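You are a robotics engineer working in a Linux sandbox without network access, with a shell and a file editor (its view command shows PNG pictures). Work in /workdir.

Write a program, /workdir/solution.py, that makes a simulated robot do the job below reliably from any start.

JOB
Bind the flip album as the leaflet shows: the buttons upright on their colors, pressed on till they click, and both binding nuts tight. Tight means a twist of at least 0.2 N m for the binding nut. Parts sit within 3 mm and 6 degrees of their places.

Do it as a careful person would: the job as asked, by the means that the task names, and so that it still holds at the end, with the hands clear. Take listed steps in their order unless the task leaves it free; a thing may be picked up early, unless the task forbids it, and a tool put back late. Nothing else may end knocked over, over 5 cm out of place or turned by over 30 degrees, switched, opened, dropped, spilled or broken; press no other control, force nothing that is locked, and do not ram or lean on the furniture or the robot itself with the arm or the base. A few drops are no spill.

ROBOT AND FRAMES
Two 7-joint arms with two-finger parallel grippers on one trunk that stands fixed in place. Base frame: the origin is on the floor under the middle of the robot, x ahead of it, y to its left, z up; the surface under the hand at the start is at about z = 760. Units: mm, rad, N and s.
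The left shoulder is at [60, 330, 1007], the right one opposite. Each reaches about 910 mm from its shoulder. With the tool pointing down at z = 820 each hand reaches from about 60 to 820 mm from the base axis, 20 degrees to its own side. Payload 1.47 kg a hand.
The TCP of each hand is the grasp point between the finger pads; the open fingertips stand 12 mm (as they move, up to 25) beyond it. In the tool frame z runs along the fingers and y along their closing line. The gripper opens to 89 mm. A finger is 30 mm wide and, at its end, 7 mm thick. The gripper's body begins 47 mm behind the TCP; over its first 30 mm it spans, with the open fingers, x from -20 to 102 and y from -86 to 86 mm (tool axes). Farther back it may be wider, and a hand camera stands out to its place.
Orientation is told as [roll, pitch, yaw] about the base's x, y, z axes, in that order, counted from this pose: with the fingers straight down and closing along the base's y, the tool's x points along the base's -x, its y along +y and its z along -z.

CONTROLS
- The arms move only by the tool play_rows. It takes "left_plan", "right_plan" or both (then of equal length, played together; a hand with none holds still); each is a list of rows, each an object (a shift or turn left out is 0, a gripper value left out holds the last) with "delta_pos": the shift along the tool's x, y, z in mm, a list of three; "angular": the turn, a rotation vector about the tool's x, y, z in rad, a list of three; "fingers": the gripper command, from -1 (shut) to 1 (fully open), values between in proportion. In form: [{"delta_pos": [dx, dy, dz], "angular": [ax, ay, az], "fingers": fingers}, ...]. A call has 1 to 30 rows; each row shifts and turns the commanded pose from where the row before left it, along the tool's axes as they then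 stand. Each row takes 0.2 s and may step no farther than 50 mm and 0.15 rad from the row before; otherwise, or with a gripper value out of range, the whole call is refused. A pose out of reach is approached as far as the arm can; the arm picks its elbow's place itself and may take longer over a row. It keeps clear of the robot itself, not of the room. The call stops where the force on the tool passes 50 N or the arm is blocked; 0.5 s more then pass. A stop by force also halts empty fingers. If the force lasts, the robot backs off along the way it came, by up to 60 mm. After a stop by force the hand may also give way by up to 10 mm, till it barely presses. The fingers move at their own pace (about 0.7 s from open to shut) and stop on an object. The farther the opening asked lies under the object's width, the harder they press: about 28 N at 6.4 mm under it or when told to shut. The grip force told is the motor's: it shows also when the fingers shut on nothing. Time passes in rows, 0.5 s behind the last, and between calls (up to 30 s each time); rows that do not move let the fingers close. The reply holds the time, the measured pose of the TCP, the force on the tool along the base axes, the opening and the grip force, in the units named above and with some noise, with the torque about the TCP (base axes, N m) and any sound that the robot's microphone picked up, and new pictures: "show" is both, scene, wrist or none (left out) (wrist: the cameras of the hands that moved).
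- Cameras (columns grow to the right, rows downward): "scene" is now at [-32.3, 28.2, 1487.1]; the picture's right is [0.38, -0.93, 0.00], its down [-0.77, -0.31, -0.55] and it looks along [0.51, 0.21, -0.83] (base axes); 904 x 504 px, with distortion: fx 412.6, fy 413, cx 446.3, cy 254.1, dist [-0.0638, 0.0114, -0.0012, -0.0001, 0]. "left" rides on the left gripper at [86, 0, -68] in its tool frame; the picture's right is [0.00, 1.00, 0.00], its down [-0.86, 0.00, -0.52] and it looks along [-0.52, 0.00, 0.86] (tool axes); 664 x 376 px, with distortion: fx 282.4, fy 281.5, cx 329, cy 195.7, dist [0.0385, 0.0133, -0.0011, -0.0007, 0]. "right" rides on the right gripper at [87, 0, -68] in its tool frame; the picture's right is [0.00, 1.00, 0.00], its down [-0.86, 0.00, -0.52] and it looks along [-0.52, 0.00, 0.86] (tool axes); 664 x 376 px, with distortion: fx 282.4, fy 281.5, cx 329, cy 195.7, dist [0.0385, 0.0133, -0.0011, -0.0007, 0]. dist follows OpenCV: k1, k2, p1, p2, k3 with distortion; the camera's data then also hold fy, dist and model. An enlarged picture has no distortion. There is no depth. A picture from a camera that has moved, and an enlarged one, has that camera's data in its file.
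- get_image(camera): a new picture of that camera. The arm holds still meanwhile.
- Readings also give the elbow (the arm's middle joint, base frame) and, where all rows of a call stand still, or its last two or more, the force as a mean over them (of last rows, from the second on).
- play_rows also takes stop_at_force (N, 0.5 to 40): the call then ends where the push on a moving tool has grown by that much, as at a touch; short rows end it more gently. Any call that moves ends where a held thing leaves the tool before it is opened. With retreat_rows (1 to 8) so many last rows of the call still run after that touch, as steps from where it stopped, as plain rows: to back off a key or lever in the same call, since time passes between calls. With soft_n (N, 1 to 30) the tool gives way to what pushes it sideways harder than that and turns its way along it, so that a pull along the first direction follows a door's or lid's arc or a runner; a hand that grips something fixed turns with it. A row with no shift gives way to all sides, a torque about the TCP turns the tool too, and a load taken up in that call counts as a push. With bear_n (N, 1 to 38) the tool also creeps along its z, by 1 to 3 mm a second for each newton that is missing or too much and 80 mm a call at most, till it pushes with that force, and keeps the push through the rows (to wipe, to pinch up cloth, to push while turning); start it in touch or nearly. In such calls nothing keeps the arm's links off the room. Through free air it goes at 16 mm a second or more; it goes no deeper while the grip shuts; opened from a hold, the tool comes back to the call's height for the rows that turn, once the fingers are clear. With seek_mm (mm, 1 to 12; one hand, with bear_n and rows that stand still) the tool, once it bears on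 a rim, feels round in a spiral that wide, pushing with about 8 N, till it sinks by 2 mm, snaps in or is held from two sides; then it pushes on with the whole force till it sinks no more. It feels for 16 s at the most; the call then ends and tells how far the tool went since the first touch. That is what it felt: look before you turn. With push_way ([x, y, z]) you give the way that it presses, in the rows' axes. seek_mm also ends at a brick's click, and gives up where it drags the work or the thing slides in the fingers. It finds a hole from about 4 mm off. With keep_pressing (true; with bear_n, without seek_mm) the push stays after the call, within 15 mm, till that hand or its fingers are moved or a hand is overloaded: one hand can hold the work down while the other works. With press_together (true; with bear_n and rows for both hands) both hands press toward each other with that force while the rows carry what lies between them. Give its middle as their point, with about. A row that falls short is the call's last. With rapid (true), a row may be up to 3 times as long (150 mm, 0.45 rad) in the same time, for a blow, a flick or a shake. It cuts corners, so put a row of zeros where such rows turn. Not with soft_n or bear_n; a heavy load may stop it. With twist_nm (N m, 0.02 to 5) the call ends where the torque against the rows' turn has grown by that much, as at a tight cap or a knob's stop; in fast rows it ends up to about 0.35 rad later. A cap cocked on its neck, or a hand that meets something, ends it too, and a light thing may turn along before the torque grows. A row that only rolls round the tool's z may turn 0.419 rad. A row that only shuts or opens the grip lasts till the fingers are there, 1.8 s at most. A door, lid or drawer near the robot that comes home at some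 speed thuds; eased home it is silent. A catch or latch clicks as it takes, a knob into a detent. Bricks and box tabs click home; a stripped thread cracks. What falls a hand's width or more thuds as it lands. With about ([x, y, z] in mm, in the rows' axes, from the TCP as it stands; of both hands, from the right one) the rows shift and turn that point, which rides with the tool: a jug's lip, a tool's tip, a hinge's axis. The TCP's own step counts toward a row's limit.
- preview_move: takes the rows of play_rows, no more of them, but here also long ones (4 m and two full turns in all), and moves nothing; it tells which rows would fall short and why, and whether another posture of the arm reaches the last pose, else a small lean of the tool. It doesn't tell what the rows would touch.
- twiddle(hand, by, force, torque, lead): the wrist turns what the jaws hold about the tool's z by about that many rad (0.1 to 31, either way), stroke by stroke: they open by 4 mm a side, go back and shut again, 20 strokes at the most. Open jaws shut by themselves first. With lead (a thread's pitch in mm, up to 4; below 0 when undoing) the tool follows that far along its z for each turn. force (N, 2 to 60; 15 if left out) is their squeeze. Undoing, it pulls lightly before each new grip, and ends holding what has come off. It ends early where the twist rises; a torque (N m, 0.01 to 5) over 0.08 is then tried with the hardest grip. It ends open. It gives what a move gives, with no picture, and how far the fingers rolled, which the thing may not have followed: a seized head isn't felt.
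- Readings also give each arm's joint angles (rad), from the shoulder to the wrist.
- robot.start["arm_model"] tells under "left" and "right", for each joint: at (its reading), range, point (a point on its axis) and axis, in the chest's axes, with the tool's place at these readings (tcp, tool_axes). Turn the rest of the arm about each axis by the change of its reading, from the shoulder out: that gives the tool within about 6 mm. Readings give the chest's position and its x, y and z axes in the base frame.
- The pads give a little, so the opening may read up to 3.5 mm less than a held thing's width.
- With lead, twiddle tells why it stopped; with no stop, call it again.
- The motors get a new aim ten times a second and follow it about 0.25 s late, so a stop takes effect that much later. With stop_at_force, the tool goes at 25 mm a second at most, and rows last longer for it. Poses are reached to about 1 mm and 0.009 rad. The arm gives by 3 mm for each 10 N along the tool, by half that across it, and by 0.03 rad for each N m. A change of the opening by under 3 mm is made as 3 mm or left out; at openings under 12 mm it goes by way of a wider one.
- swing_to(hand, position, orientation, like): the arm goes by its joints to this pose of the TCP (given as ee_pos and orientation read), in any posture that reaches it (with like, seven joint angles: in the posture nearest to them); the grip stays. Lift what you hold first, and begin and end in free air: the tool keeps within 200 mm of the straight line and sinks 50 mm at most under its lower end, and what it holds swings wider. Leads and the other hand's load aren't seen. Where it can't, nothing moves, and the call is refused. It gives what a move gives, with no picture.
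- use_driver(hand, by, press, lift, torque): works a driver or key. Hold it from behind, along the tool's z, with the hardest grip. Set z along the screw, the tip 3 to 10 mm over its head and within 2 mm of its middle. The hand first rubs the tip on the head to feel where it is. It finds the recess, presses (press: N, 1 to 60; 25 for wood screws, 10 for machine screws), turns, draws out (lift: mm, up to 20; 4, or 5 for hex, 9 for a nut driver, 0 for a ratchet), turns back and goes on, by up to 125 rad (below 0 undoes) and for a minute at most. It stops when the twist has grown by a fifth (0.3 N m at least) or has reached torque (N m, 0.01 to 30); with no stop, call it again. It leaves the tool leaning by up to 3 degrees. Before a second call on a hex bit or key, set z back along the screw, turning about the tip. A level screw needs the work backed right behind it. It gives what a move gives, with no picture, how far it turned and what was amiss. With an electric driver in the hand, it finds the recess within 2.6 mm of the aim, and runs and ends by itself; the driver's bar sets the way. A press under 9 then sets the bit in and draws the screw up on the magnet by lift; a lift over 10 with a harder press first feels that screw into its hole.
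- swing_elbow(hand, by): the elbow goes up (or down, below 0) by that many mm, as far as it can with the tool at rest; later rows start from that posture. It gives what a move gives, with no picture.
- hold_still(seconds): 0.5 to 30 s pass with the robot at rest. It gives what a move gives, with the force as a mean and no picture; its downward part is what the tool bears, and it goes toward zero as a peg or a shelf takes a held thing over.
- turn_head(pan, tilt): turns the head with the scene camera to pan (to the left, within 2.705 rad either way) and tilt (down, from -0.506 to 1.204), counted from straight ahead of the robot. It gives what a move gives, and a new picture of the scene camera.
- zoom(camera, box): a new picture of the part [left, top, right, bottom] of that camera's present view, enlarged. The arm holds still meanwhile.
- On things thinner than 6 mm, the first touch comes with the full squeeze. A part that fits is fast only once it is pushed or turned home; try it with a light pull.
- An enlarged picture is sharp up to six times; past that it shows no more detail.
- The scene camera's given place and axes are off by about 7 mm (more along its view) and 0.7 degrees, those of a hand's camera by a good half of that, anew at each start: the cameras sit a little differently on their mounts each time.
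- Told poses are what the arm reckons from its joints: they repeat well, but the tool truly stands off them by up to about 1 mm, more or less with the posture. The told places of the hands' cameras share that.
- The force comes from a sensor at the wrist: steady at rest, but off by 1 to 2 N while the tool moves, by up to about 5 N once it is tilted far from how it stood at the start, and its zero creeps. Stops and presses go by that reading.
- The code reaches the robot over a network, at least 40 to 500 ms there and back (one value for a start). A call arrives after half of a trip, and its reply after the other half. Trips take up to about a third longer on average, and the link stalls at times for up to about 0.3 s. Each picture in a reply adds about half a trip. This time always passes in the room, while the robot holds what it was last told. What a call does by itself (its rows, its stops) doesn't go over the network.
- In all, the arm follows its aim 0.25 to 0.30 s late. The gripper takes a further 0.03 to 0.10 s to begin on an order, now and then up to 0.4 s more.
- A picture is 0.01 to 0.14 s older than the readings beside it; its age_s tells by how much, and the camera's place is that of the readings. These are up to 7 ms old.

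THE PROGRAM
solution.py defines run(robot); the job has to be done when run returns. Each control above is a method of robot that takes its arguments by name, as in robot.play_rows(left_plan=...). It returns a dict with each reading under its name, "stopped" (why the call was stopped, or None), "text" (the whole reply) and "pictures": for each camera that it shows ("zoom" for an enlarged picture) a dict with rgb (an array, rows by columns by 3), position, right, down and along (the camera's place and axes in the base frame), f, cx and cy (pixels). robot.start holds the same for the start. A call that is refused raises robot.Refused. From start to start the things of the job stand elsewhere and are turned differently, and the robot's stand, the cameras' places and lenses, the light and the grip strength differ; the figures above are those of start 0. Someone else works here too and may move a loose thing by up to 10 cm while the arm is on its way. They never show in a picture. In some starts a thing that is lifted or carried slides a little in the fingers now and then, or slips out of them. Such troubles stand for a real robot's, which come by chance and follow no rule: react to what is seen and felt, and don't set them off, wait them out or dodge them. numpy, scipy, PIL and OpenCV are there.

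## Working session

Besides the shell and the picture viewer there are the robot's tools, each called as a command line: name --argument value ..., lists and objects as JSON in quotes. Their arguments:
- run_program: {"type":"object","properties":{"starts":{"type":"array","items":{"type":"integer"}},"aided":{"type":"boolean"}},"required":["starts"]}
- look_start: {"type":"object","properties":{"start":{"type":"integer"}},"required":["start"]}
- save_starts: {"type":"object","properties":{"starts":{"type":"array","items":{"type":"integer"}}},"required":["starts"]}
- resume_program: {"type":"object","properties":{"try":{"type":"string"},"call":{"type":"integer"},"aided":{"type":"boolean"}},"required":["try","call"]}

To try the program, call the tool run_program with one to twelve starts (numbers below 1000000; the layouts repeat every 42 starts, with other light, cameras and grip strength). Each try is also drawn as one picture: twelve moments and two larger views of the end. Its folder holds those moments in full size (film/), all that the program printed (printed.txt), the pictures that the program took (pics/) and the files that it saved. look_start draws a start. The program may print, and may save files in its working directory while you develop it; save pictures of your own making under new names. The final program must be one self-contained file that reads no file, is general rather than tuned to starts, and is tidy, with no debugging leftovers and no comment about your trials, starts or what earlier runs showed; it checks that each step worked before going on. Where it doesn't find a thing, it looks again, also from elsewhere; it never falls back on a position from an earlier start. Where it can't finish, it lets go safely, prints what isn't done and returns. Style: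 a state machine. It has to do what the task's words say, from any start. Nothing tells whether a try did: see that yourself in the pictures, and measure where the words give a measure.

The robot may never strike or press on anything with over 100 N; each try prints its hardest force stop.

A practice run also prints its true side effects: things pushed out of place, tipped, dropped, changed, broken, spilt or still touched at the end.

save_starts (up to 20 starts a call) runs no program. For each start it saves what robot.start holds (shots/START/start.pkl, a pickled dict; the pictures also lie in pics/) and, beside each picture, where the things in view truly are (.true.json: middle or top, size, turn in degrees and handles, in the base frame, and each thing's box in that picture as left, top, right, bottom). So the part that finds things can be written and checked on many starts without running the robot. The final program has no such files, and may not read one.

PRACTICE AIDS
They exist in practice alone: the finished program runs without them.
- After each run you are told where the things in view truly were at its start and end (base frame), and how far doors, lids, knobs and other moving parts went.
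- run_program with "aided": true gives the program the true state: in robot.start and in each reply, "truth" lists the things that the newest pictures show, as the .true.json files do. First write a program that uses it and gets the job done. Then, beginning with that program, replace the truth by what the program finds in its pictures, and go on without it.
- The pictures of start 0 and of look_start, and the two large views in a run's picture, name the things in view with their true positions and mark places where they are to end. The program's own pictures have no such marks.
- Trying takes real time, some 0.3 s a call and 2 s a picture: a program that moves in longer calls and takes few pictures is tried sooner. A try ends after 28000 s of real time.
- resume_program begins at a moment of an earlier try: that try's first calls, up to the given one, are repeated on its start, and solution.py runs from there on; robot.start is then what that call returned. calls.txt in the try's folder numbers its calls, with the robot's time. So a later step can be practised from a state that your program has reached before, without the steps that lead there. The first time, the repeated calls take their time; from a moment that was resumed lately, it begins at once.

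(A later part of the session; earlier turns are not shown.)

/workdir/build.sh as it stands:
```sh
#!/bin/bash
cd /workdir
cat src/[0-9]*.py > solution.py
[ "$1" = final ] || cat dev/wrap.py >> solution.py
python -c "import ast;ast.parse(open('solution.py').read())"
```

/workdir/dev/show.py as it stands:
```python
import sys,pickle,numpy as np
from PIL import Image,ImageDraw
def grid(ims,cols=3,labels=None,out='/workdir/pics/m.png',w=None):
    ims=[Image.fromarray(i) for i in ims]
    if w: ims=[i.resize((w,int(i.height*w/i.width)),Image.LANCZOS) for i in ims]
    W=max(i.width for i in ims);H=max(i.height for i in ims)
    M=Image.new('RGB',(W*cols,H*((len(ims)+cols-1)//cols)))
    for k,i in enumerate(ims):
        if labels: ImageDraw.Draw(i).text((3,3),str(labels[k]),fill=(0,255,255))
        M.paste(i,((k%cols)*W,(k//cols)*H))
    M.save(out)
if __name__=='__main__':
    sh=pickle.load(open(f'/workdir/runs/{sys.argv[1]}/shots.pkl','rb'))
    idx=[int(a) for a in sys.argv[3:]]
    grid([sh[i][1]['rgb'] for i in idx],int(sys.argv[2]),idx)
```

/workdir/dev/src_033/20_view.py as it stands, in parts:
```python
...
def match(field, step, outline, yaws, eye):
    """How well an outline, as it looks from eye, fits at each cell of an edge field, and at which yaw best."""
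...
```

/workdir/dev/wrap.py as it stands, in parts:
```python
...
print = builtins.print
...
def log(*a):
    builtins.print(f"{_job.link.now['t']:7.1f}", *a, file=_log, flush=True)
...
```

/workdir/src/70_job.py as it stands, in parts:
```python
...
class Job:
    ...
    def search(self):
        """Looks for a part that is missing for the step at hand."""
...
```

```bash
cd /workdir; cat src/70_job*; cat dev/wrap.py
```

```text
# ---------------------------------------------------------------- the job

TILES = (-315, -105, 105, 315)


class Job:
    """The state machine. Each state returns the next one, or raises a Setback, which leads to recover."""

    def __init__(self, robot):
        self.link = Link(robot)
        self.hands = [Hand(self.link, 'left'), Hand(self.link, 'right')]  # the hand at work comes first
        self.bench = self.part = self.plan = None
        self.begin_step()

    @property
    def hand(self):
        return self.hands[0]

    def run(self):
        state = self.survey
        while state:
            try:
                state = state()
            except Setback as setback:
                print(f'Setback: {setback}.')
                self.setbacks += 1
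                state = self.recover if self.setbacks <= MAX_SETBACKS else self.give_up

    # ------------------------------------------------------------ states

    def survey(self):
        """Finds the board and the parts with the head camera."""
        for hand in self.hands:
            hand.go(hand.rest_pose(), 40.0)
            hand.straighten()
        views, board = self.head_views()
        self.bench = Bench(levelled(board, BOARD_Z))
        for sighting in sightings(self.head_charts(views, board), self.bench.wanted(), self.bench.bound()):
            _, part, view = sighting
            if len(part.kind.riser):
                self.bench.risers.append(Part(part.kind, view.slid(levelled(part.pose), RISER_Z + part.kind.depth)))
                self.bench.loose.append(self.bench.risers[-1])
            else:
                self.bench.loose.append(settled(sighting, self.bench.relief(), 15))
        return self.register

    def register(self):
        """Measures the album with a hand camera, and moves all that the head has found to match."""
        bench = self.bench
        sheet = bench.top_sheet()
        score, seen, view = measure(self.inspect(sheet, 30, np.pi / 2 + self.setbacks, 130), sheet, 20, sheet.kind.yaws(0.07))
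        if score < sheet.kind.least_score:
            raise Setback('the album does not show clearly')
        bench.move(view.slid(levelled(seen.pose), sheet.pose[2, 3]) @ np.linalg.inv(sheet.pose))
        bench.registered = True
        return self.choose

    def choose(self):
        """Plans how to get a part for the step at hand into the album."""
        bench = self.bench
        if bench.done == len(STEPS):
            return self.finish
        if self.hand.wound and not any(part.seen_by for part in bench.loose):
            self.park()
        seat = bench.seat()
        parts = [part for part in bench.loose if part.kind is seat.kind]
        if not parts:
            return self.search
        parts.sort(key=lambda part: (not part.seen_by, apart(part.pose, seat.pose)))
        self.plan = next(filter(None, self.plans(parts)), None)
        self.part = self.plan.part if self.plan else parts[0]
        if self.plan:
            return self.pick if self.plan.grasp.hand in self.part.seen_by else self.look
        if bench.clutter:
            bench.clutter = []
            return self.choose
        if self.part.seen_by:
            self.doubt(self.part)
            raise Setback(f'there is no way to pick up the {seat.kind.name}')
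        return self.look

    def look(self):
        """Measures the chosen part from near by, with the hand that is to pick it up."""
        part, first = self.part, heading(self.hand.pose)
        if self.plan:
            self.employ(self.plan.grasp.hand)
            first = heading(part.pose @ self.plan.grasp.tool)
        meant, yaws = self.hand, part.kind.yaws(np.pi if part.kind.round else 0.12)
        for turn in (0, np.pi / 2):
            sighting = measure(self.inspect(part, 22, first + turn), part, 12, yaws)
            if sighting.score >= part.kind.least_score:
                self.bench.update(part, sighting)
                self.bench.clutter.append(find_clutter(sighting.view, self.bench, part))
                part.seen_by += [meant, self.hand]
                return self.choose
        self.doubt(part)
        raise Setback(f'the {part.kind.name} is not where it was seen')

    def pick(self):
        part, grasp = self.plan.part, self.plan.grasp
        self.employ(grasp.hand)
        hand, seen, up = self.hand, shifted(part.pose, part.offset), part.pose[:3, 2]
        tool = seen @ grasp.tool
        for other in self.bench.loose:
            other.seen_by = []
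        hand.travel(shifted(tool, 30 * up), self.bench.relief(), grasp.width + grasp.gap)
        if hand.approach(tool, up, (22, 12, 0)) > 2.5:
            self.bench.clutter.append(hand.fingertips())
            raise Setback(f'the fingers met something over the {part.kind.name}')
        hand.ease()
        before = hand.pose
        hand.grip(grasp.width - SQUEEZE)
        if not hand.holds(grasp.width) or (hand.pose[:3, 3] - before[:3, 3]) @ up > 2:
            hand.grip(grasp.width + grasp.gap)
            self.shunned.append(tool[:3, 1])
            raise Setback(f'the fingers did not get hold of the {part.kind.name}')
        held = np.linalg.inv(hand.pose) @ seen
        centring = (np.linalg.inv(grasp.tool) - held)[1, 3]
        hand.load = Load(part.kind, shifted(held, (0, centring, 0)), grasp.width)
        self.bench.loose.remove(part)
        hand.go(shifted(hand.aim, 12 * up), 6.0)
        return self.carry

    def carry(self):
        """Brings the part over its free spot, or over the album to where the marks show past it."""
        hand, bench, relief = self.hand, self.bench, self.bench.relief()
        tool = self.plan.goal @ self.plan.grasp.tool
        if not self.plan.binds:
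            hand.travel(raised(tool, 20), relief)
            return self.set_down
        tool = raised(tool, ALBUM_Z + POST_HEIGHT + CLEARANCE + hand.load.kind.depth - self.plan.goal[2, 3])
        marks = np.vstack([moved(mark, ring(FIELD_RADIUS, 8) if hand.load.kind in BUTTONS else [(0, 0, 0), (0, 0, -THREAD_LENGTH)])
                           for mark in bench.marks()])
        around = (shifted(tool, aside) for radius in span(0, 100, 5) for aside in ring(radius, 12))
        around = (T for T in around if hand.reaches(T) and not relief.overreach(moved(T, hand.body())))
        hand.travel(next(hand.sighting_poses(around, marks, 7 + min(self.setbacks, 5)), tool), relief)
        return self.align

    def unload(self):
        """Plans to set down the part that the hand holds."""
        planner = Planner(self.bench, self.hands, [], self.hand.carried)
        self.plan = planner.relay([self.plan.grasp]) or planner.relay([self.plan.grasp], onward=False)
        if self.plan is None:
            raise Setback('there is no free spot')
        return self.carry

    def set_down(self):
        hand = self.hand
        hand.approach(self.plan.goal @ self.plan.grasp.tool, UP, (6, -3))
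        hand.ease()
        part = hand.release()
        self.bench.loose.append(Part(part.kind, levelled(part.pose, BOARD_Z + part.kind.depth)))
        self.withdraw()
        return self.choose

    def align(self):
        """Measures how the part sits in the fingers, and where the album stands."""
        hand, kind = self.hand, self.hand.load.kind
        seen = measure_load(hand)
        if seen is not None:
            hand.load = hand.load._replace(pose=np.linalg.inv(hand.pose) @ seen)
        self.plan = self.plan._replace(grasp=self.plan.grasp._replace(tool=np.linalg.inv(hand.load.pose)))
        if tool_tilt(self.plan.grasp.tool) > kind.seat_tilt + 0.15:
            return self.unload
        self.bench.album = find_album(hand, self.bench, 15 if self.setbacks > self.misses else 6)
        return self.insert

    def insert(self):
        """Lowers the part onto the posts or its peg till it rests."""
        hand, kind = self.hand, self.hand.load.kind
        seat = self.bench.seat().pose
        turn = min(kind.seat_turns, key=lambda turn: abs(wrapped(yaw_of(hand.carried.pose) - yaw_of(seat) - turn)))
        tool = seat @ level(0, 0, 0, turn) @ self.plan.grasp.tool
        if self.misses > 1:
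            tool = shifted(tool, ring(1.0, 5)[2 * self.misses % 5])
        entry, rest = kind.heights(STEPS[self.bench.done].seat)
        hand.go(raised(tool, hand.pose[2, 3] - tool[2, 3]), 12.0)
        self.placing, free = True, hand.force
        highest, lowest = max(entry - 3, rest + 1.5), max(entry - 5, rest - 4)
        height = hand.approach(tool, UP, (entry + 6, entry + 2.5, lowest))
        for _ in range(2):
            if highest < height < entry + 2:
                aside = hand.coax(free)
                tool, self.bench.album = shifted(tool, aside), shifted(self.bench.album, aside)
                height = hand.approach(tool, UP, (lowest,))
        if height > highest or (kind is NUT and height < rest - 3):
            self.misses += 1
            raise Setback(f'the {kind.name} did not go on')
        return self.press if kind in BUTTONS else self.start_nut if kind is NUT else self.slide

    def slide(self):
        """Leads the part down the posts, joggling it where it catches."""
        hand = self.hand
        home = raised(hand.aim, self.bench.seat().pose[2, 3] - hand.carried.pose[2, 3])
        height, width = hand.pose[2, 3] - home[2, 3], hand.load.width
        lowest = max(0, -self.bench.relief().room(moved(home, gripper_body(width, width))))
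        for aside, force in zip([np.zeros(3)] * 2 + ring(0.7, 3), (TOUCH + 1, 6, 6, 6, PUSH)):
            if height > lowest + 3.5:
                height = hand.approach(shifted(home, aside), UP, [h for h in (3, -2) if h < height - 1], force)
        hand.ease()
        return self.let_go

    def press(self):
        """Presses the button on till it clicks."""
        self.press_down()
        return self.let_go

    def push(self):
        """Pushes a part that isn't quite home down with the fingertips."""
        hand, bench, seat = self.hand, self.bench, self.bench.seat()
        spot = moved(seat.pose, seat.kind.holes).mean(0) if len(seat.kind.holes) else seat.pose[:3, 3]
        tools = [tool_at(spot + UP * fingertip(10), yaw_of(bench.album) + turn) for turn in ACROSS]
        tool = min(tools, key=lambda tool: abs(hand.roll(tool)) + 9 * (not hand.reaches(tool)))
        hand.travel(raised(tool, ALBUM_Z + POST_HEIGHT + CLEARANCE - spot[2]), bench.relief(plus=[seat]), 10)
        if seat.kind in BUTTONS:
            if hand.approach(tool, UP, (10, -1)) > -0.5:
                self.press_down()
        else:
            hand.approach(tool, UP, (4, -2), PUSH)
        self.withdraw()
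        return self.check

    def start_nut(self):
        """Turns the nut about its post as far as the wrist goes, so that the thread takes it."""
        hand = self.hand
        hand.play(screwing(hand.aim, hand.carried.pose[:3, 3], hand.present_roll() + MAX_ROLL - 0.5, 0.14))
        hand.release()
        return self.tighten

    def tighten(self):
        """Runs the nut down with the fingertips, then turns it with the hardest grip till the twist is enough."""
        hand, seat, width = self.hand, self.bench.seat().pose, 2 * NUT.radius
        tool = tool_at(seat[:3, 3] + UP * (fingertip(width) - 7), hand.bearing(hand.pose) - np.pi)
        hand.travel(raised(tool, 25), self.bench.relief(plus=[Part(NUT, raised(seat, 7))]), width + 12)
        if hand.approach(tool, UP, (0,)) > 3:
            raise Setback('the fingers do not get round the nut')
        for _ in range(3):
            hand.twiddle(NUT_RUN)
            hand.grip(width + 12)
            hand.go(tool)
            self.fast = hand.wrench(seat[:3, 3], width) >= LEAST_TWIST
            hand.grip(width + 12)
            if self.fast:
                break
            hand.go(tool)
        self.withdraw()
        return self.check

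    def let_go(self):
        self.hand.release()
        self.withdraw()
        return self.check

    def check(self):
        """Looks whether the part sits in its place, and helps it there if it is on its way."""
        bench, kind = self.bench, self.bench.seat().kind
        _, rest = kind.heights(STEPS[bench.done].seat)
        started = False
        for turn in (0, np.pi / 2, -np.pi / 2):
            view = self.inspect(bench.seat(), 12, heading(self.hand.pose) + turn)
            seat = bench.seat()
            higher = [raised(seat.pose, height) for height in span(0, rest, 3.5)[1:]]
            score, seen, _ = measure(view, seat, 4, kind.yaws(0.2 if kind.round else 0.05), higher)
            miss = np.linalg.inv(seat.pose) @ seen.pose
            if score >= kind.least_score - 0.15 and apart(seat.pose, seen.pose) < 4:
                started = True
                if abs(miss[2, 3]) < kind.leeway and tilt_of(miss) < 0.1 and (self.fast or not rest):
                    bench.done, bench.clutter = bench.done + 1, []
                    self.begin_step()
                    return self.choose
        if self.helps < 2 and (started or not (rest or self.helps)):
            self.helps += 1
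            return self.tighten if kind is NUT else self.push
        if not (started and kind is NUT):
            self.placing, self.fast, self.helps, self.last_seen = False, False, 0, seat.pose
        raise Setback(f'the {kind.name} is not in its place')

    def search(self):
        """Looks for a part that is missing for the step at hand."""
        bench, kind = self.bench, self.bench.seat().kind
        known = sum(part.kind is kind for part in bench.loose)
        for charts in self.prospects():
            missing = bench.wanted() - Counter(part.kind for part in bench.loose)
            for sighting in sightings(charts, missing, bench.bound() + bench.loose):
                bench.loose.append(settled(sighting, bench.relief(), 8))
            if sum(part.kind is kind for part in bench.loose) > known:
                self.last_seen = None
                return self.choose
        self.last_seen = None
        self.setbacks += 3
        raise Setback(f'the {kind.name} is nowhere to be seen')

    def recover(self):
        """Lifts the hand clear and takes the job up again."""
        if self.bench is None:
            return self.survey
        hand = self.hand
        if hand.lost:
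            self.last_seen, hand.lost = hand.pose, False
        self.withdraw()
        if hand.wound:
            self.park()
        if hand.load:
            self.placing = False
            return self.carry if self.plan else self.unload
        if not self.bench.registered:
            return self.register
        return self.check if self.placing else self.choose if self.last_seen is None else self.search

    def give_up(self):
        """Sets down what the hand holds, and tells what is left undone."""
        try:
            if self.bench:
                self.withdraw()
                if self.hand.load:
                    for state in (self.unload, self.carry, self.set_down):
                        state()
                self.park()
        except Setback as setback:
            print(f'Setback: {setback}.')
        print('Not done:', ', '.join(step.kind.name for step in STEPS[self.bench.done if self.bench else 0:]))

    def finish(self):
        self.park()
        print('The album is bound.')

    # ------------------------------------------------------------ what the states share

    def begin_step(self):
        self.setbacks = self.misses = self.helps = 0
        self.shunned = []       # closing lines along which a grasp has failed
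        self.placing = False    # whether the part may be in the album by now
        self.fast = False       # whether the button has been pressed on, or the nut turned tight
        self.last_seen = None   # where to search first for a part that has gone missing

    def plans(self, parts):
        """Plans for these parts, the simplest first; the last resort is to move a neighbour out of the way."""
        planners = [Planner(self.bench, self.hands, self.shunned, part) for part in parts]
        for makeshift in (False, True):
            yield from (planner.direct(planner.part.pose, makeshift) for planner in planners)
            yield from (planner.relay(planner.grasps(planner.part.pose, makeshift)) for planner in planners)
        part = parts[0]
        if part.seen_by and not any(planners[0].grasps(part.pose, False)):
            for other in sorted(self.bench.loose, key=lambda other: apart(part.pose, other.pose))[1:4]:
                if any(Planner(self.bench, self.hands, [], part, [other]).grasps(part.pose, False)):
                    planner = Planner(self.bench, self.hands, self.shunned, other)
                    yield planner.relay(planner.grasps(other.pose, False), onward=False)

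    def press_down(self):
        """Presses straight down till something clicks or the push is as hard as a button can need."""
        hand, lowest = self.hand, self.bench.seat().pose[2, 3] + fingertip(self.hand.opening) - 12
        self.link.heard = ''
        for _ in range(4):
            hard = hand.go(raised(hand.aim, -8), 0.8, stop_at_force=PRESS - hand.push) or hand.push > PRESS - 5
            self.fast = 'snap' in self.link.heard or (hard and self.helps > 0)
            if hard or self.fast or hand.pose[2, 3] < lowest:
                break
        hand.ease()

    def doubt(self, part):
        """Forgets a part, so that it is searched for anew."""
        self.last_seen = part.pose
        self.bench.loose.remove(part)

    def withdraw(self):
        """Lifts the hand straight up till it and its load are over everything near."""
        hand = self.hand
        room = self.bench.relief().room(moved(hand.pose, hand.body()), 8)
        if room < 2 * CLEARANCE:
            hand.go(raised(hand.aim, min(2 * CLEARANCE - room, 70)), 8.0)

    def park(self):
        if apart(self.hand.pose, self.hand.rest_pose()) > 20:
            self.hand.travel(self.hand.rest_pose(), self.bench.relief())
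            self.hand.straighten()

    def employ(self, hand):
        """Puts a hand to work while the other one rests."""
        if hand is not self.hand:
            self.park()
            self.hands.reverse()
            self.bench.album = levelled(self.bench.album, ALBUM_Z)  # each arm reckons heights a little differently
        if not hand.calibrated:
            place = moved(self.bench.board, (-30, np.clip(hand.shoulder[1] - self.bench.board[1, 3], -250, 0), 130))
            hand.travel(tool_at(place, hand.side * np.pi / 2 + 0.2 * self.setbacks), self.bench.relief())
            hand.calibrate()

    def inspect(self, part, margin, first_heading, distance=110):
        """A view of a part from near by, with the hand at work if that gets there."""
        relief = self.bench.relief(without=[part])
        for hand in list(self.hands):
            tool = next(viewpoints(hand, relief, part.body.max(0)[2] * UP + part.pose[:3, 3] * (1, 1, 0), first_heading, distance), None)
            if tool is not None:
                self.employ(hand)
                hand.travel(tool, self.bench.relief(plus=[part]), LOOKING_OPENING)
                return hand.view_past(part.body[::7], margin)
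        raise Setback(f'no hand gets a view of the {part.kind.name}')

    def head_views(self):
        """Enlarged pictures along the board, and the board's pose as the head camera has it."""
        for turn in (None, (0.0, 0.95), (0.4, 0.95), (-0.4, 0.95)):
            reply = self.link.call('turn_head', pan=turn[0], tilt=turn[1]) if turn else self.link.call('get_image', camera='scene')
            wide = View(reply['pictures']['scene'])
            board = find_board(wide)
            if board is not None:
                views = [View(self.link.zoom('scene', wide.camera, moved(board, lattice([-150, 160], [y - 150, y + 150], [0]))))
                         for y in TILES]
                return views, fit_board(views, board)
        raise Setback('the board is not in sight')

    def head_charts(self, views, board):
        relief = self.bench.relief(without=self.bench.loose)
        for view in views:
            view.camera = self.bench.board @ np.linalg.inv(board) @ view.camera
        return [Chart(view, relief, (0, y), (160, 175)) for view, y in zip(views, TILES)]

    def hand_chart(self, x, y, first_heading):
        bench = self.bench
        view = self.inspect(Part(WASHER, bench.board @ level(x, y, 70)), 70, first_heading, 120)
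        return Chart(view, bench.relief(without=bench.loose), (x, y), (170, 170))

    def prospects(self):
        """Charts to search in: round the last known place, from the head, and all along the board."""
        first_heading = np.pi / 2 + np.pi * self.setbacks
        if self.last_seen is not None:
            x, y, _ = moved(np.linalg.inv(self.bench.board), self.last_seen[:3, 3])
            yield [self.hand_chart(np.clip(x, -60, 60), np.clip(y, -400, 400), first_heading)]
        self.park()
        yield self.head_charts(*self.head_views())
        for y in span(-360, 360, 120):
            yield [self.hand_chart(0, y, first_heading)]


def run(robot):
    Job(robot).run()


# ================================================================ development wrapper
import pickle, time, traceback, builtins
print = builtins.print
np.set_printoptions(precision=2, suppress=True, linewidth=220)
_log = open('log.txt', 'w')
_job = None
_views = []
def log(*a):
    builtins.print(f"{_job.link.now['t']:7.1f}", *a, file=_log, flush=True)
def desc(T): return f'{T[:3,3]} yaw {np.degrees(yaw_of(T)):.1f} lean {np.round(np.degrees(lean_of(T)[:2]),1)}'
def truth_of(part):
    n = part.kind.name
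    tt = [t for t in (_job.link.now.get('truth') or []) if t['name'].split()[0] == n.split()[0] or n in t['name']]
    if not tt: return ''
    c = part.middle + (part.pose[:3, 2] * 3 if 'page' in n else part.pose[:3, 2] * 2.2 if 'cover' in n else 0)
    t = min(tt, key=lambda t: np.linalg.norm(c - t['centre']))
    return f"| err {c - t['centre']} true yaw {t['yaw']} tilt {t['tilt']}"
def keep(tag, view, kind, T):
    _views.append(dict(tag=tag, t=_job.link.now['t'], jpg=cv2.imencode('.png', view.rgb)[1], camera=view.camera, f=view.f, centre=view.centre,
                       hidden=cv2.imencode('.png', view.hidden)[1], kind=kind, T=T, done=_job.bench.done, album=_job.bench.album, truth=_job.link.now.get('truth'), tool=_job.hand.pose, opening=_job.hand.opening))
_measure, _find_album, _sightings, _find_mark = measure, find_album, sightings, find_mark
_quiet = [False]
def measure(view, part, *a, **k):
    s = _measure(view, part, *a, **k)
    if not _quiet[0]:
        d = np.linalg.inv(part.pose) @ s.part.pose
        log(f'   measure#{len(_views)}', part.kind.name, f'{s.score:.2f}', 'shift', s.part.pose[:3, 3] - part.pose[:3, 3], f'turn {np.degrees(turn_of(d))}', desc(s.part.pose), truth_of(s.part))
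        keep('measure', view, part.kind.name, (part.pose, s.part.pose))
    return s
def find_mark(hand, outline, T, *within):
    global locate
    l0 = locate
    def l1(view, *a, **k):
        o = l0(view, *a, **k)
        log(f'   mark#{len(_views)} {o[1]:.2f} shift', o[0][:3, 3] - T[:3, 3]); keep('mark', view, outline.__name__, (T, o[0])); return o
    locate = l1
    try: return _find_mark(hand, outline, T, *within)
    finally: locate = l0
def find_album(hand, bench, within):
    T = _find_album(hand, bench, within)
    log('   album shift', T[:3, 3] - bench.album[:3, 3], desc(T))
    return T
_refine = refine
def refine(views, outline, T, spread, reaches):
    o = _refine(views, outline, T, spread, reaches)
    if tuple(reaches) == (0.8, 0.5, 0.3):
        k = _job.hand.load.kind
        log(f'   holes#{len(_views)} {o[1]:.2f} shift', o[0][:3, 3] - T[:3, 3], 'turn', np.degrees(turn_of(np.linalg.inv(T) @ o[0])), truth_of(Part(k, o[0])))
        for v in views: keep('holes', v, k.name, (T, o[0]))
    return o
def sightings(charts, wanted, known):
    _quiet[0] = True
    try: out = _sightings(charts, wanted, known)
    finally: _quiet[0] = False
    log(f'   sightings#{len(_views)}', len(out), 'of', sum(wanted.values()), 'missing', [k.name for k in wanted - Counter(s.part.kind for s in out)])
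    for s in out:
        if len(out) < 6 or s.part.kind.round: log('      ', s.part.kind.name, f'{s.score:.2f}', desc(np.linalg.inv(_job.bench.board) @ s.part.pose))
    for c in charts: keep('chart', c.view, 'chart', (c.relief.board, c.frame))
    return out
def run(robot):
    global _job, print
    job = _job = Job(robot)
    call = job.link.call
    ncalls = [0]
    def logged(control, **k):
        r = call(control, **k); ncalls[0] += 1
        h = next((n for n in ('left', 'right') if n + '_plan' in k or k.get('hand') == n), None)
        if h:
            log(f'      c{ncalls[0]}', control[:4], h[0], len(k.get(h + '_plan', [])), k.get('stop_at_force', k.get('twist_nm', '')), np.array(r[h + '_ee_pos']), np.array(r[h + '_orientation']), 'F', np.array(r[h + '_ft_force']), 'w', r[h + '_gripper_width'], r[h + '_grasp_force'],
                r.get('heard') or '', f"q {np.round(r[h + '_joint angles'][:3], 1)}" if len(k.get(h + '_plan', [])) > 10 or control == 'swing_elbow' else '', f"Tz {r[h + '_torque'][2]}" if job.bench and job.bench.done > 15 else '', r.get('fingers rolled', ''), (r['stopped'] or '')[:110])
        return r
    job.link.call = logged
    def traced(name):
        f = getattr(job, name)
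        def g():
            log(name.upper(), f'step {job.bench.done if job.bench else -1} (after call {ncalls[0]})')
            t0 = time.process_time()
            try: nxt = f()
            except Setback as e:
                log('!! SETBACK', e); raise
            if name == 'choose' and job.plan and job.bench.done < 18:
                p = job.plan; g_ = p.grasp
                log('   plan', p.part.kind.name, g_.hand.name, 'binds' if p.binds else 'RELAY', 'gap', g_.gap, 'w', g_.width, 'G', desc(g_.tool @ DOWN), 'tool', desc(p.part.pose @ g_.tool @ DOWN), 'goal', desc(p.goal), f'cpu {time.process_time()-t0:.1f}')
            if name == 'calibrate': pass
            return nxt
        return g
    for name in 'survey register choose look pick carry unload slide set_down align insert press push start_nut tighten let_go check search recover give_up finish'.split():
        if hasattr(job, name): setattr(job, name, traced(name))
    print_ = print
    print = lambda *a: None if str(a[0]).startswith('Setback') else print_(*a)
    try: job.run()
    except Exception:
        log(traceback.format_exc()); print(traceback.format_exc()[-600:])
    log('END', job.bench and job.bench.done)
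    pickle.dump(_views, open('views.pkl', 'wb'))
```

```bash
cd /workdir; cat dev/n2.py; echo -------; cat dev/n3.py; echo ------; cat dev/sv.py; echo -----; cat dev/ed.py; cat dev/lg.sh; cat dev/exp_nut.py; ls runs | tail -30
```

```text
from sv import *
from scipy.optimize import minimize
st=pickle.load(open(sorted(glob.glob('/workdir/shots/*/start.pkl'))[0],'rb'))
m=st['arm_model']['left']
for k,v in m.items():
    if isinstance(v,list) and isinstance(v[0],dict):
        for j in v: print(j)
def unhidden(outline, eye, drums):
    points, tangents = outline
    rays = (eye - points) / np.linalg.norm(eye - points, axis=1, keepdims=True)
    x, y, z = (points + span(0.8, 26, 1.5)[:, None, None] * rays).T
    hidden = np.any([(np.hypot(x, y) < radius) & (z < top) & (z > bottom) for radius, top, bottom in drums], axis=(0, 2))
    return points[~hidden], tangents[~hidden]
def mkout(p):
    R,H,B,B2,Z2=p
    def outline(eye):
        o=joined(knurl(0,11.4),knurl(-1,12.4),knurl(-H+1,12.4),knurl(-H,11.4),flanks(eye,0,0,-1,-H+1,12.2),
                 arc(0,0,-H,R,pitch=0.7),arc(0,0,-20.8,R,pitch=0.7),flanks(eye,0,0,-H,-20.8,R),arc(0,0,-20.8,B,pitch=0.7))
        return unhidden(o,eye,((11.4,0,-H),(R-0.1,-H,-20.8)))
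    return outline
data=[]
for run,ids,z in (('034_start15',(95,96),760),('033_start13',(93,94,95,101,102),766)):
    V=views(run)
    for i in ids:
        d=V[i]; v=mk(d); T=d['T'][1]
        top=v.slid(levelled(T),z+9) if i<101 or run[2]=='4' else T
        G=top@pose((0,0,-9),(0,np.pi,0))
        T,s=locate(v,mkout((5.6,9,3.8,0,0)),[G],12,NUT.yaws(np.pi),NUT.spread,0.5)
        data.append((v,T)); print(run,i,round(s,2),T[:3,3],np.degrees(tilt_of(T)).round(1))
def total(p): return np.array([refine([v],lambda _,e:mkout(p)(e),T,NUT.spread,(0.7,0.45,0.35))[1] for v,T in data])
p=[5.6,9,3.8,0,0]
for k,vals in ((0,(5.2,5.4,5.5,5.6,5.8,6)),(1,(8,8.5,8.8,9,9.2,9.5)),(2,(3.2,3.4,3.6,3.7,3.8,4.0)),(0,(5.3,5.4,5.5,5.6,5.7))):
    r=[total(p[:k]+[x]+p[k+1:]).mean() for x in vals]; p[k]=vals[int(np.argmax(r))]; print(k,vals,np.round(r,3))
print(p,total(p))
ims=[]
for v,T in data:
    T=refine([v],lambda _,e:mkout(p)(e),T,NUT.spread,(0.7,0.45,0.35))[0]
    im=draw(v,T,lambda _,e:mkout(p)(e)); c=v.project(moved(T,(0,0,-10))).astype(int); h=180
    ims.append(cv2.copyMakeBorder(im,h,h,h,h,0)[c[1]:c[1]+2*h,c[0]:c[0]+2*h])
grid(ims,4)
-------
from sv import *
exec(open('n2.py').read().split("def unhidden")[1].split("def mkout")[0].join(["def unhidden",""]))
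def mkout(p):
    R,L,B,C,S,R2=p   # shank radius, shank length, mouth, chamfer height, side length, underside radius
    H=20.8-L
    def outline(eye):
        o=joined(knurl(-H+C+S,12.4),knurl(-H+C,12.4),knurl(-H,R2),
                 arc(0,0,-H,R,pitch=0.7),arc(0,0,-20.8,R,pitch=0.7),flanks(eye,0,0,-H,-20.8,R),arc(0,0,-20.8,B,pitch=0.7))
        return unhidden(o,eye,((11.4,0,-H),(R-0.1,-H,-20.8)))
    return outline
data=[]
p=[5.7,9,4.0,1,7,11.4]
for run,ids,z in (('034_start15',(95,96),760),('033_start13',(94,95,101,102,104),766)):
    V=views(run)
    for i in ids:
        d=V[i]; v=mk(d); T=d['T'][1]
        top=v.slid(levelled(T),z+9) if i<102 else T
        G=top@pose((0,0,-10),(0,np.pi,0))
        T,s=locate(v,mkout(p),[G],12,NUT.yaws(np.pi),NUT.spread,0.5)
        data.append([v,T]); print(run,i,round(s,2),T[:3,3],np.degrees(tilt_of(T)).round(1))
def total(p,upd=False):
    r=[refine([v],lambda _,e:mkout(p)(e),T,NUT.spread,(1.2,0.7,0.45,0.35)) for v,T in data]
    if upd:
        for d,x in zip(data,r): d[1]=x[0]
    return np.array([x[1] for x in r])
for rep in range(3):
  for k,st in ((1,0.5),(0,0.1),(2,0.15),(3,0.2),(4,0.5),(5,0.15)):
    vals=p[k]+st*np.arange(-2,3)/(1+(rep==2))
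    r=[total(p[:k]+[x]+p[k+1:]).mean() for x in vals]; p[k]=vals[int(np.argmax(r))]
  print(np.round(p,2),total(p,True))
ims=[]
for v,T in data:
    print(T[:3,3],np.degrees(tilt_of(T)).round(1))
    im=draw(v,T,lambda _,e:mkout(p)(e)); c=v.project(moved(T,(0,0,-10))).astype(int); h=180
    ims.append(cv2.copyMakeBorder(im,h,h,h,h,0)[c[1]:c[1]+2*h,c[0]:c[0]+2*h])
grid(ims,4)
st=pickle.load(open(sorted(glob.glob('/workdir/shots/*/start.pkl'))[0],'rb'))
print(str(st['arm_model']['left'])[:1200])
------
"""sv.py run ids... : draw kept views"""
from lib import *
KINDS={k.name:k for k in [BACK_COVER,*SHEETS,*BUTTONS,SPACER,WASHER,NUT]}
def views(run): return pickle.load(open(f'/workdir/runs/{run}/views.pkl','rb'))
def mk(d):
    v=View.__new__(View); v.rgb=cv2.imdecode(d['jpg'],1); v.hidden=cv2.imdecode(d['hidden'],0); v.camera=d['camera']; v.f=d['f']; v.centre=d['centre']
    v.size=np.array(v.rgb.shape[1::-1]); v.tone=toned(v.rgb,1.0); return v
def bench_of(d):
    b=Bench(levelled(d['album'],BOARD_Z)); b.album=d['album']; b.done=d['done']; return b
def picture(d,T=None):
    v=mk(d); T=d['T'][1] if T is None else T
    if d['tag']=='mark': im=draw(v,T,lambda _,e:globals()[d['kind']](e))
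    elif d['kind']=='chart': im=(255*(v.rgb/255.)**0.7).astype(np.uint8)
    else: im=draw(v,T,lambda _,e:KINDS[d['kind']].outline(e))
    im[(v.hidden>0)&(cv2.erode(v.hidden,np.ones((3,3)))==0)]=(255,0,255)
    return im
if __name__=='__main__':
    ims=[]
    for a in sys.argv[1:]:
        if '_' in a: V=views(a)
        else: ims.append(picture(V[int(a)]))
    grid(ims,2)
-----
def sub(f,a,b,n=1):
    f='/workdir/src/'+f if '/' not in f else f
    s=open(f).read(); assert a in s,(f,a); open(f,'w').write(s.replace(a,b) if n==0 else s.replace(a,b,n))
def between(f,a,b,new):
    f='/workdir/src/'+f if '/' not in f else f
    s=open(f).read(); i=s.index(a); j=s.index(b,i) if b else len(s); open(f,'w').write(s[:i]+new+s[j:])
#!/bin/bash
# lg.sh run t0 t1 [width]
awk -v a=$2 -v b=$3 '$1>=a && $1<=b' /workdir/runs/$1/log.txt | sed 's/  */ /g; s/\[ /[/g; s/ \]/]/g; s/stopped in row \([0-9]*\) ([a-z]* hand): the force on the tool changed.*/TOUCH r\1/; s/ play / /; s/ (after call/ (c/' | cut -c1-${4:-190}

# ---- experiment: nuts only
_reg = Job.register
def _register(self):
    nxt = _reg(self); self.bench.done = 16; return nxt
Job.register = _register
def nut_yaw(self, tag=''):
    hand, seat = self.hand, self.bench.seat()
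    _quiet[0] = True
    v = hand.view_past(seat.body[::7], 6)
    s = measure(v, seat, 3, NUT.yaws(0.2), [raised(seat.pose, h) for h in (1.5,)])
    _quiet[0] = False
    tr = [(t['yaw'], t['centre']) for t in (self.link.now.get('truth') or []) if 'nut' in t['name'] and np.hypot(*(np.array(t['centre'][:2]) - seat.pose[:2, 3])) < 10]
    log('   NUT', tag, f'{s.score:.2f} yaw15 {np.degrees(yaw_of(s.part.pose)) % 15:.1f} z {s.part.pose[2,3]:.1f} tool {np.degrees(heading(hand.pose)):.1f} Tz {hand.reading("torque")[2]}', tr)
def _tighten(self):
    hand, seat, width = self.hand, self.bench.seat().pose, 2 * NUT.radius
    tool = tool_at(seat[:3, 3] + UP * (fingertip(width) - 7), hand.bearing(hand.pose) - np.pi)
    hand.travel(raised(tool, 25), self.bench.relief(plus=[Part(NUT, raised(seat, 7))]), width + 12)
    hand.approach(tool, UP, (0,))
    def back():
        hand.grip(width + 12); hand.go(tool)
    for _ in range(3):
        r = self.link.call('twiddle', hand=hand.name, by=18, torque=0.08, lead=1.0); hand.aim = hand.pose
        log(r['text'][:900].replace('\n', ' | '))
        back()
        if r['stopped']: break
    nut_yaw(self, 'seated')
    if self.bench.done == 16:
        for stroke in range(2):
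            hand.grip(0)
            for T in screwing(hand.aim, seat[:3, 3], 1.2 if not stroke else 0.5, 0.1 if not stroke else 0.05):
                hand.play([T]); nut_yaw(self, 'slow')
            back(); nut_yaw(self, 'after slow')
        for lim, step in ((0.2, 0.06), (0.24, 0.06), (0.28, 0.06), (0.4, 0.06), (0.4, 0.15), (0.4, 0.4)):
            hand.grip(0)
            hand.play(screwing(hand.aim, seat[:3, 3], 1.2, step), twist_nm=lim)
            back(); nut_yaw(self, f'after {lim} {step}')
    else:
        for lim in (0.15, 0.2, 0.25, 0.3, 0.4):
            r = self.link.call('twiddle', hand=hand.name, by=3, torque=lim, lead=1.0, force=60); hand.aim = hand.pose
            back(); nut_yaw(self, f'after twiddle {lim}')
    hand.grip(0)
    for k in range(1, 9):
        hand.play([pose(seat[:3, 3], (0, 0, 0.04)) @ pose(-seat[:3, 3]) @ hand.aim]); nut_yaw(self, 'undo')
    back()
    self.fast = True
    self.withdraw()
    return self.check
Job.tighten = _tighten
026_start0
026_start13
026_start5
027_start0
027_start2
027_start5
027_start9
028_start1
028_start5
028_start7
029_start1
030_start7
031_start7
032_start7
033_start11
033_start12
033_start13
033_start17
033_start3
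033_start4
033_start49
033_start6
034_start10
034_start14
034_start15
034_start16
034_start18
034_start19
034_start59
034_start8
```

```bash
cd /workdir; rm -rf dev/src_034; cp -r src dev/src_034; cat dev/lib.py; python - <<'E'
import re,glob,collections,numpy as np
sc=collections.defaultdict(list)
for f in sorted(glob.glob('runs/03[34]_*/log.txt')):
    state=None
    for l in open(f):
        m=re.match(r'\s*[\d.]+ ([A-Z_]+) step',l)
        if m: state=m[1]
        m=re.search(r'measure#(\d+) (.*?) (\d\.\d\d) shift',l)
        if m: sc[state,m[2]].append(float(m[3]))
for k in sorted(sc): print(k,len(sc[k]),np.sort(sc[k])[:5],np.median(sc[k]))
E
```

```text
import sys,pickle,glob,time; sys.path.insert(0,'/workdir/dev')
import numpy as np, cv2
from scipy.spatial.transform import Rotation
from scipy import ndimage
from show import grid
np.set_printoptions(precision=2,suppress=True,linewidth=200)
FAINTEST_EDGE=0.8; FAIR_EDGE=3.0; CLEAR_EDGE=5.0
for f in sorted(glob.glob('/workdir/src/[0-9]*.py')): exec(compile(open(f).read(),f,'exec'))
def load(run,name='shots'): return pickle.load(open(f'/workdir/runs/{run}/{name}.pkl','rb'))
def draw(view,T,outline,im=None,col=(0,255,255),gam=0.7):
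    im=(255*(view.rgb/255.)**gam).astype(np.uint8) if im is None else im
    P,_=outline(view,moved(np.linalg.inv(T),view.camera[:3,3]))
    for u,v in view.project(moved(T,P)):
        if abs(u)<1e4 and abs(v)<1e4: cv2.circle(im,(int(u*16),int(v*16)),14,col,-1,cv2.LINE_AA,4)
    return im
def desc(T): return f'{T[:3,3]} yaw {np.degrees(yaw_of(T)):.1f} lean {np.degrees(lean_of(T)[:2])}'
_t=np.arcsin(0.5175)
MOUNT0=pose((86.55,0,-67.5)); MOUNT0[:3,:3]=np.array([[0,1,0],[-np.cos(_t),0,-np.sin(_t)],[-np.sin(_t),0,np.cos(_t)]]).T
def gridded(v,T,half,res,step=10,gam=0.7):
    im=(255*(v.flattened(T,half,res)[0]/255.)**gam).astype(np.uint8)[::-1,::-1].copy(); ov=im.copy(); H,W=im.shape[:2]
    for x in range(-int(half[0]//step)*step,int(half[0])+1,step):
        r=int(round(H//2-x/res)); cv2.line(ov,(0,r),(W,r),(0,255,255),1); cv2.putText(im,str(x),(0,r),0,0.4,(255,255,255))
    for y in range(-int(half[1]//step)*step,int(half[1])+1,step):
        r=int(round(W//2-y/res)); cv2.line(ov,(r,0),(r,H),(0,255,255),1); cv2.putText(im,str(y),(r,12),0,0.4,(255,255,255))
    return cv2.addWeighted(im,0.75,ov,0.25,0)
def C0():
    e=np.load('/workdir/dev/e0.npy'); M=MOUNT0.copy(); M[:3,3]=np.array([86.6,0,-67])+e[:3]+[0,0,1.25]; M[:3,:3]=cv2.Rodrigues(e[3:6])[0]@M[:3,:3]
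    N=MOUNT0.copy(); N[:3,3]=[86.6,0,-67]
    return np.linalg.inv(N)@M
('ALIGN', 'bat button') 16 [0.49 0.8  0.83 0.83 0.85] 0.87
('ALIGN', 'cat button') 16 [0.76 0.78 0.79 0.79 0.8 ] 0.82
('ALIGN', 'cream page') 17 [0.59 0.62 0.65 0.66 0.66] 0.76
('ALIGN', 'front cover') 16 [0.8  0.83 0.84 0.85 0.85] 0.86
('ALIGN', 'ghost button') 16 [0.68 0.76 0.77 0.78 0.78] 0.83
('ALIGN', 'green page') 18 [0.64 0.71 0.84 0.84 0.85] 0.86
('ALIGN', 'nut') 35 [0.78 0.79 0.8  0.8  0.81] 0.88
('ALIGN', 'orange page') 18 [0.67 0.71 0.74 0.79 0.81] 0.84
('ALIGN', 'pumpkin button') 16 [0.76 0.78 0.81 0.82 0.82] 0.835
('ALIGN', 'purple page') 16 [0.62 0.69 0.76 0.82 0.83] 0.86
('ALIGN', 'spacer') 90 [0.66 0.69 0.7  0.7  0.7 ] 0.81
('ALIGN', 'washer') 34 [0.72 0.72 0.72 0.73 0.73] 0.78
('CHECK', 'bat button') 18 [0.35 0.4  0.57 0.92 0.93] 0.94
('CHECK', 'cat button') 16 [0.91 0.91 0.91 0.91 0.91] 0.92
('CHECK', 'cream page') 16 [0.78 0.78 0.8  0.8  0.8 ] 0.825
('CHECK', 'front cover') 16 [0.7  0.88 0.89 0.89 0.89] 0.91
('CHECK', 'ghost button') 19 [0.79 0.81 0.83 0.86 0.86] 0.91
('CHECK', 'green page') 16 [0.84 0.85 0.86 0.86 0.87] 0.905
('CHECK', 'nut') 32 [0.32 0.33 0.38 0.81 0.81] 0.855
('CHECK', 'orange page') 16 [0.78 0.81 0.81 0.83 0.84] 0.915
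('CHECK', 'pumpkin button') 16 [0.87 0.89 0.9  0.92 0.93] 0.94
('CHECK', 'purple page') 16 [0.8  0.82 0.84 0.85 0.88] 0.91
('CHECK', 'spacer') 94 [0.41 0.41 0.43 0.44 0.44] 0.82
('CHECK', 'washer') 33 [0.81 0.81 0.82 0.82 0.83] 0.84
('LOOK', 'bat button') 22 [0.74 0.83 0.92 0.93 0.94] 0.96
('LOOK', 'cat button') 20 [0.86 0.89 0.9  0.92 0.93] 0.95
('LOOK', 'cream page') 17 [0.74 0.79 0.79 0.81 0.82] 0.86
('LOOK', 'front cover') 16 [0.81 0.84 0.86 0.86 0.87] 0.89
('LOOK', 'ghost button') 21 [0.85 0.87 0.91 0.92 0.92] 0.95
('LOOK', 'green page') 16 [0.79 0.87 0.89 0.9  0.9 ] 0.915
('LOOK', 'nut') 79 [0.   0.05 0.45 0.45 0.46] 0.79
('LOOK', 'orange page') 16 [0.75 0.75 0.78 0.85 0.85] 0.935
('LOOK', 'pumpkin button') 21 [0.92 0.94 0.95 0.95 0.95] 0.97
('LOOK', 'purple page') 16 [0.83 0.85 0.86 0.89 0.9 ] 0.92
('LOOK', 'spacer') 85 [0.79 0.83 0.83 0.84 0.85] 0.92
('LOOK', 'washer') 32 [0.76 0.76 0.76 0.77 0.77] 0.85
('REGISTER', 'back cover') 16 [0.76 0.77 0.77 0.79 0.79] 0.81
```

```bash
cd /workdir/dev; export OMP_NUM_THREADS=1; ../build.sh; python sv.py 034_start15 95 96 033_start13 94 102; ls ../pics/m.png
```

```text
../pics/m.png
```

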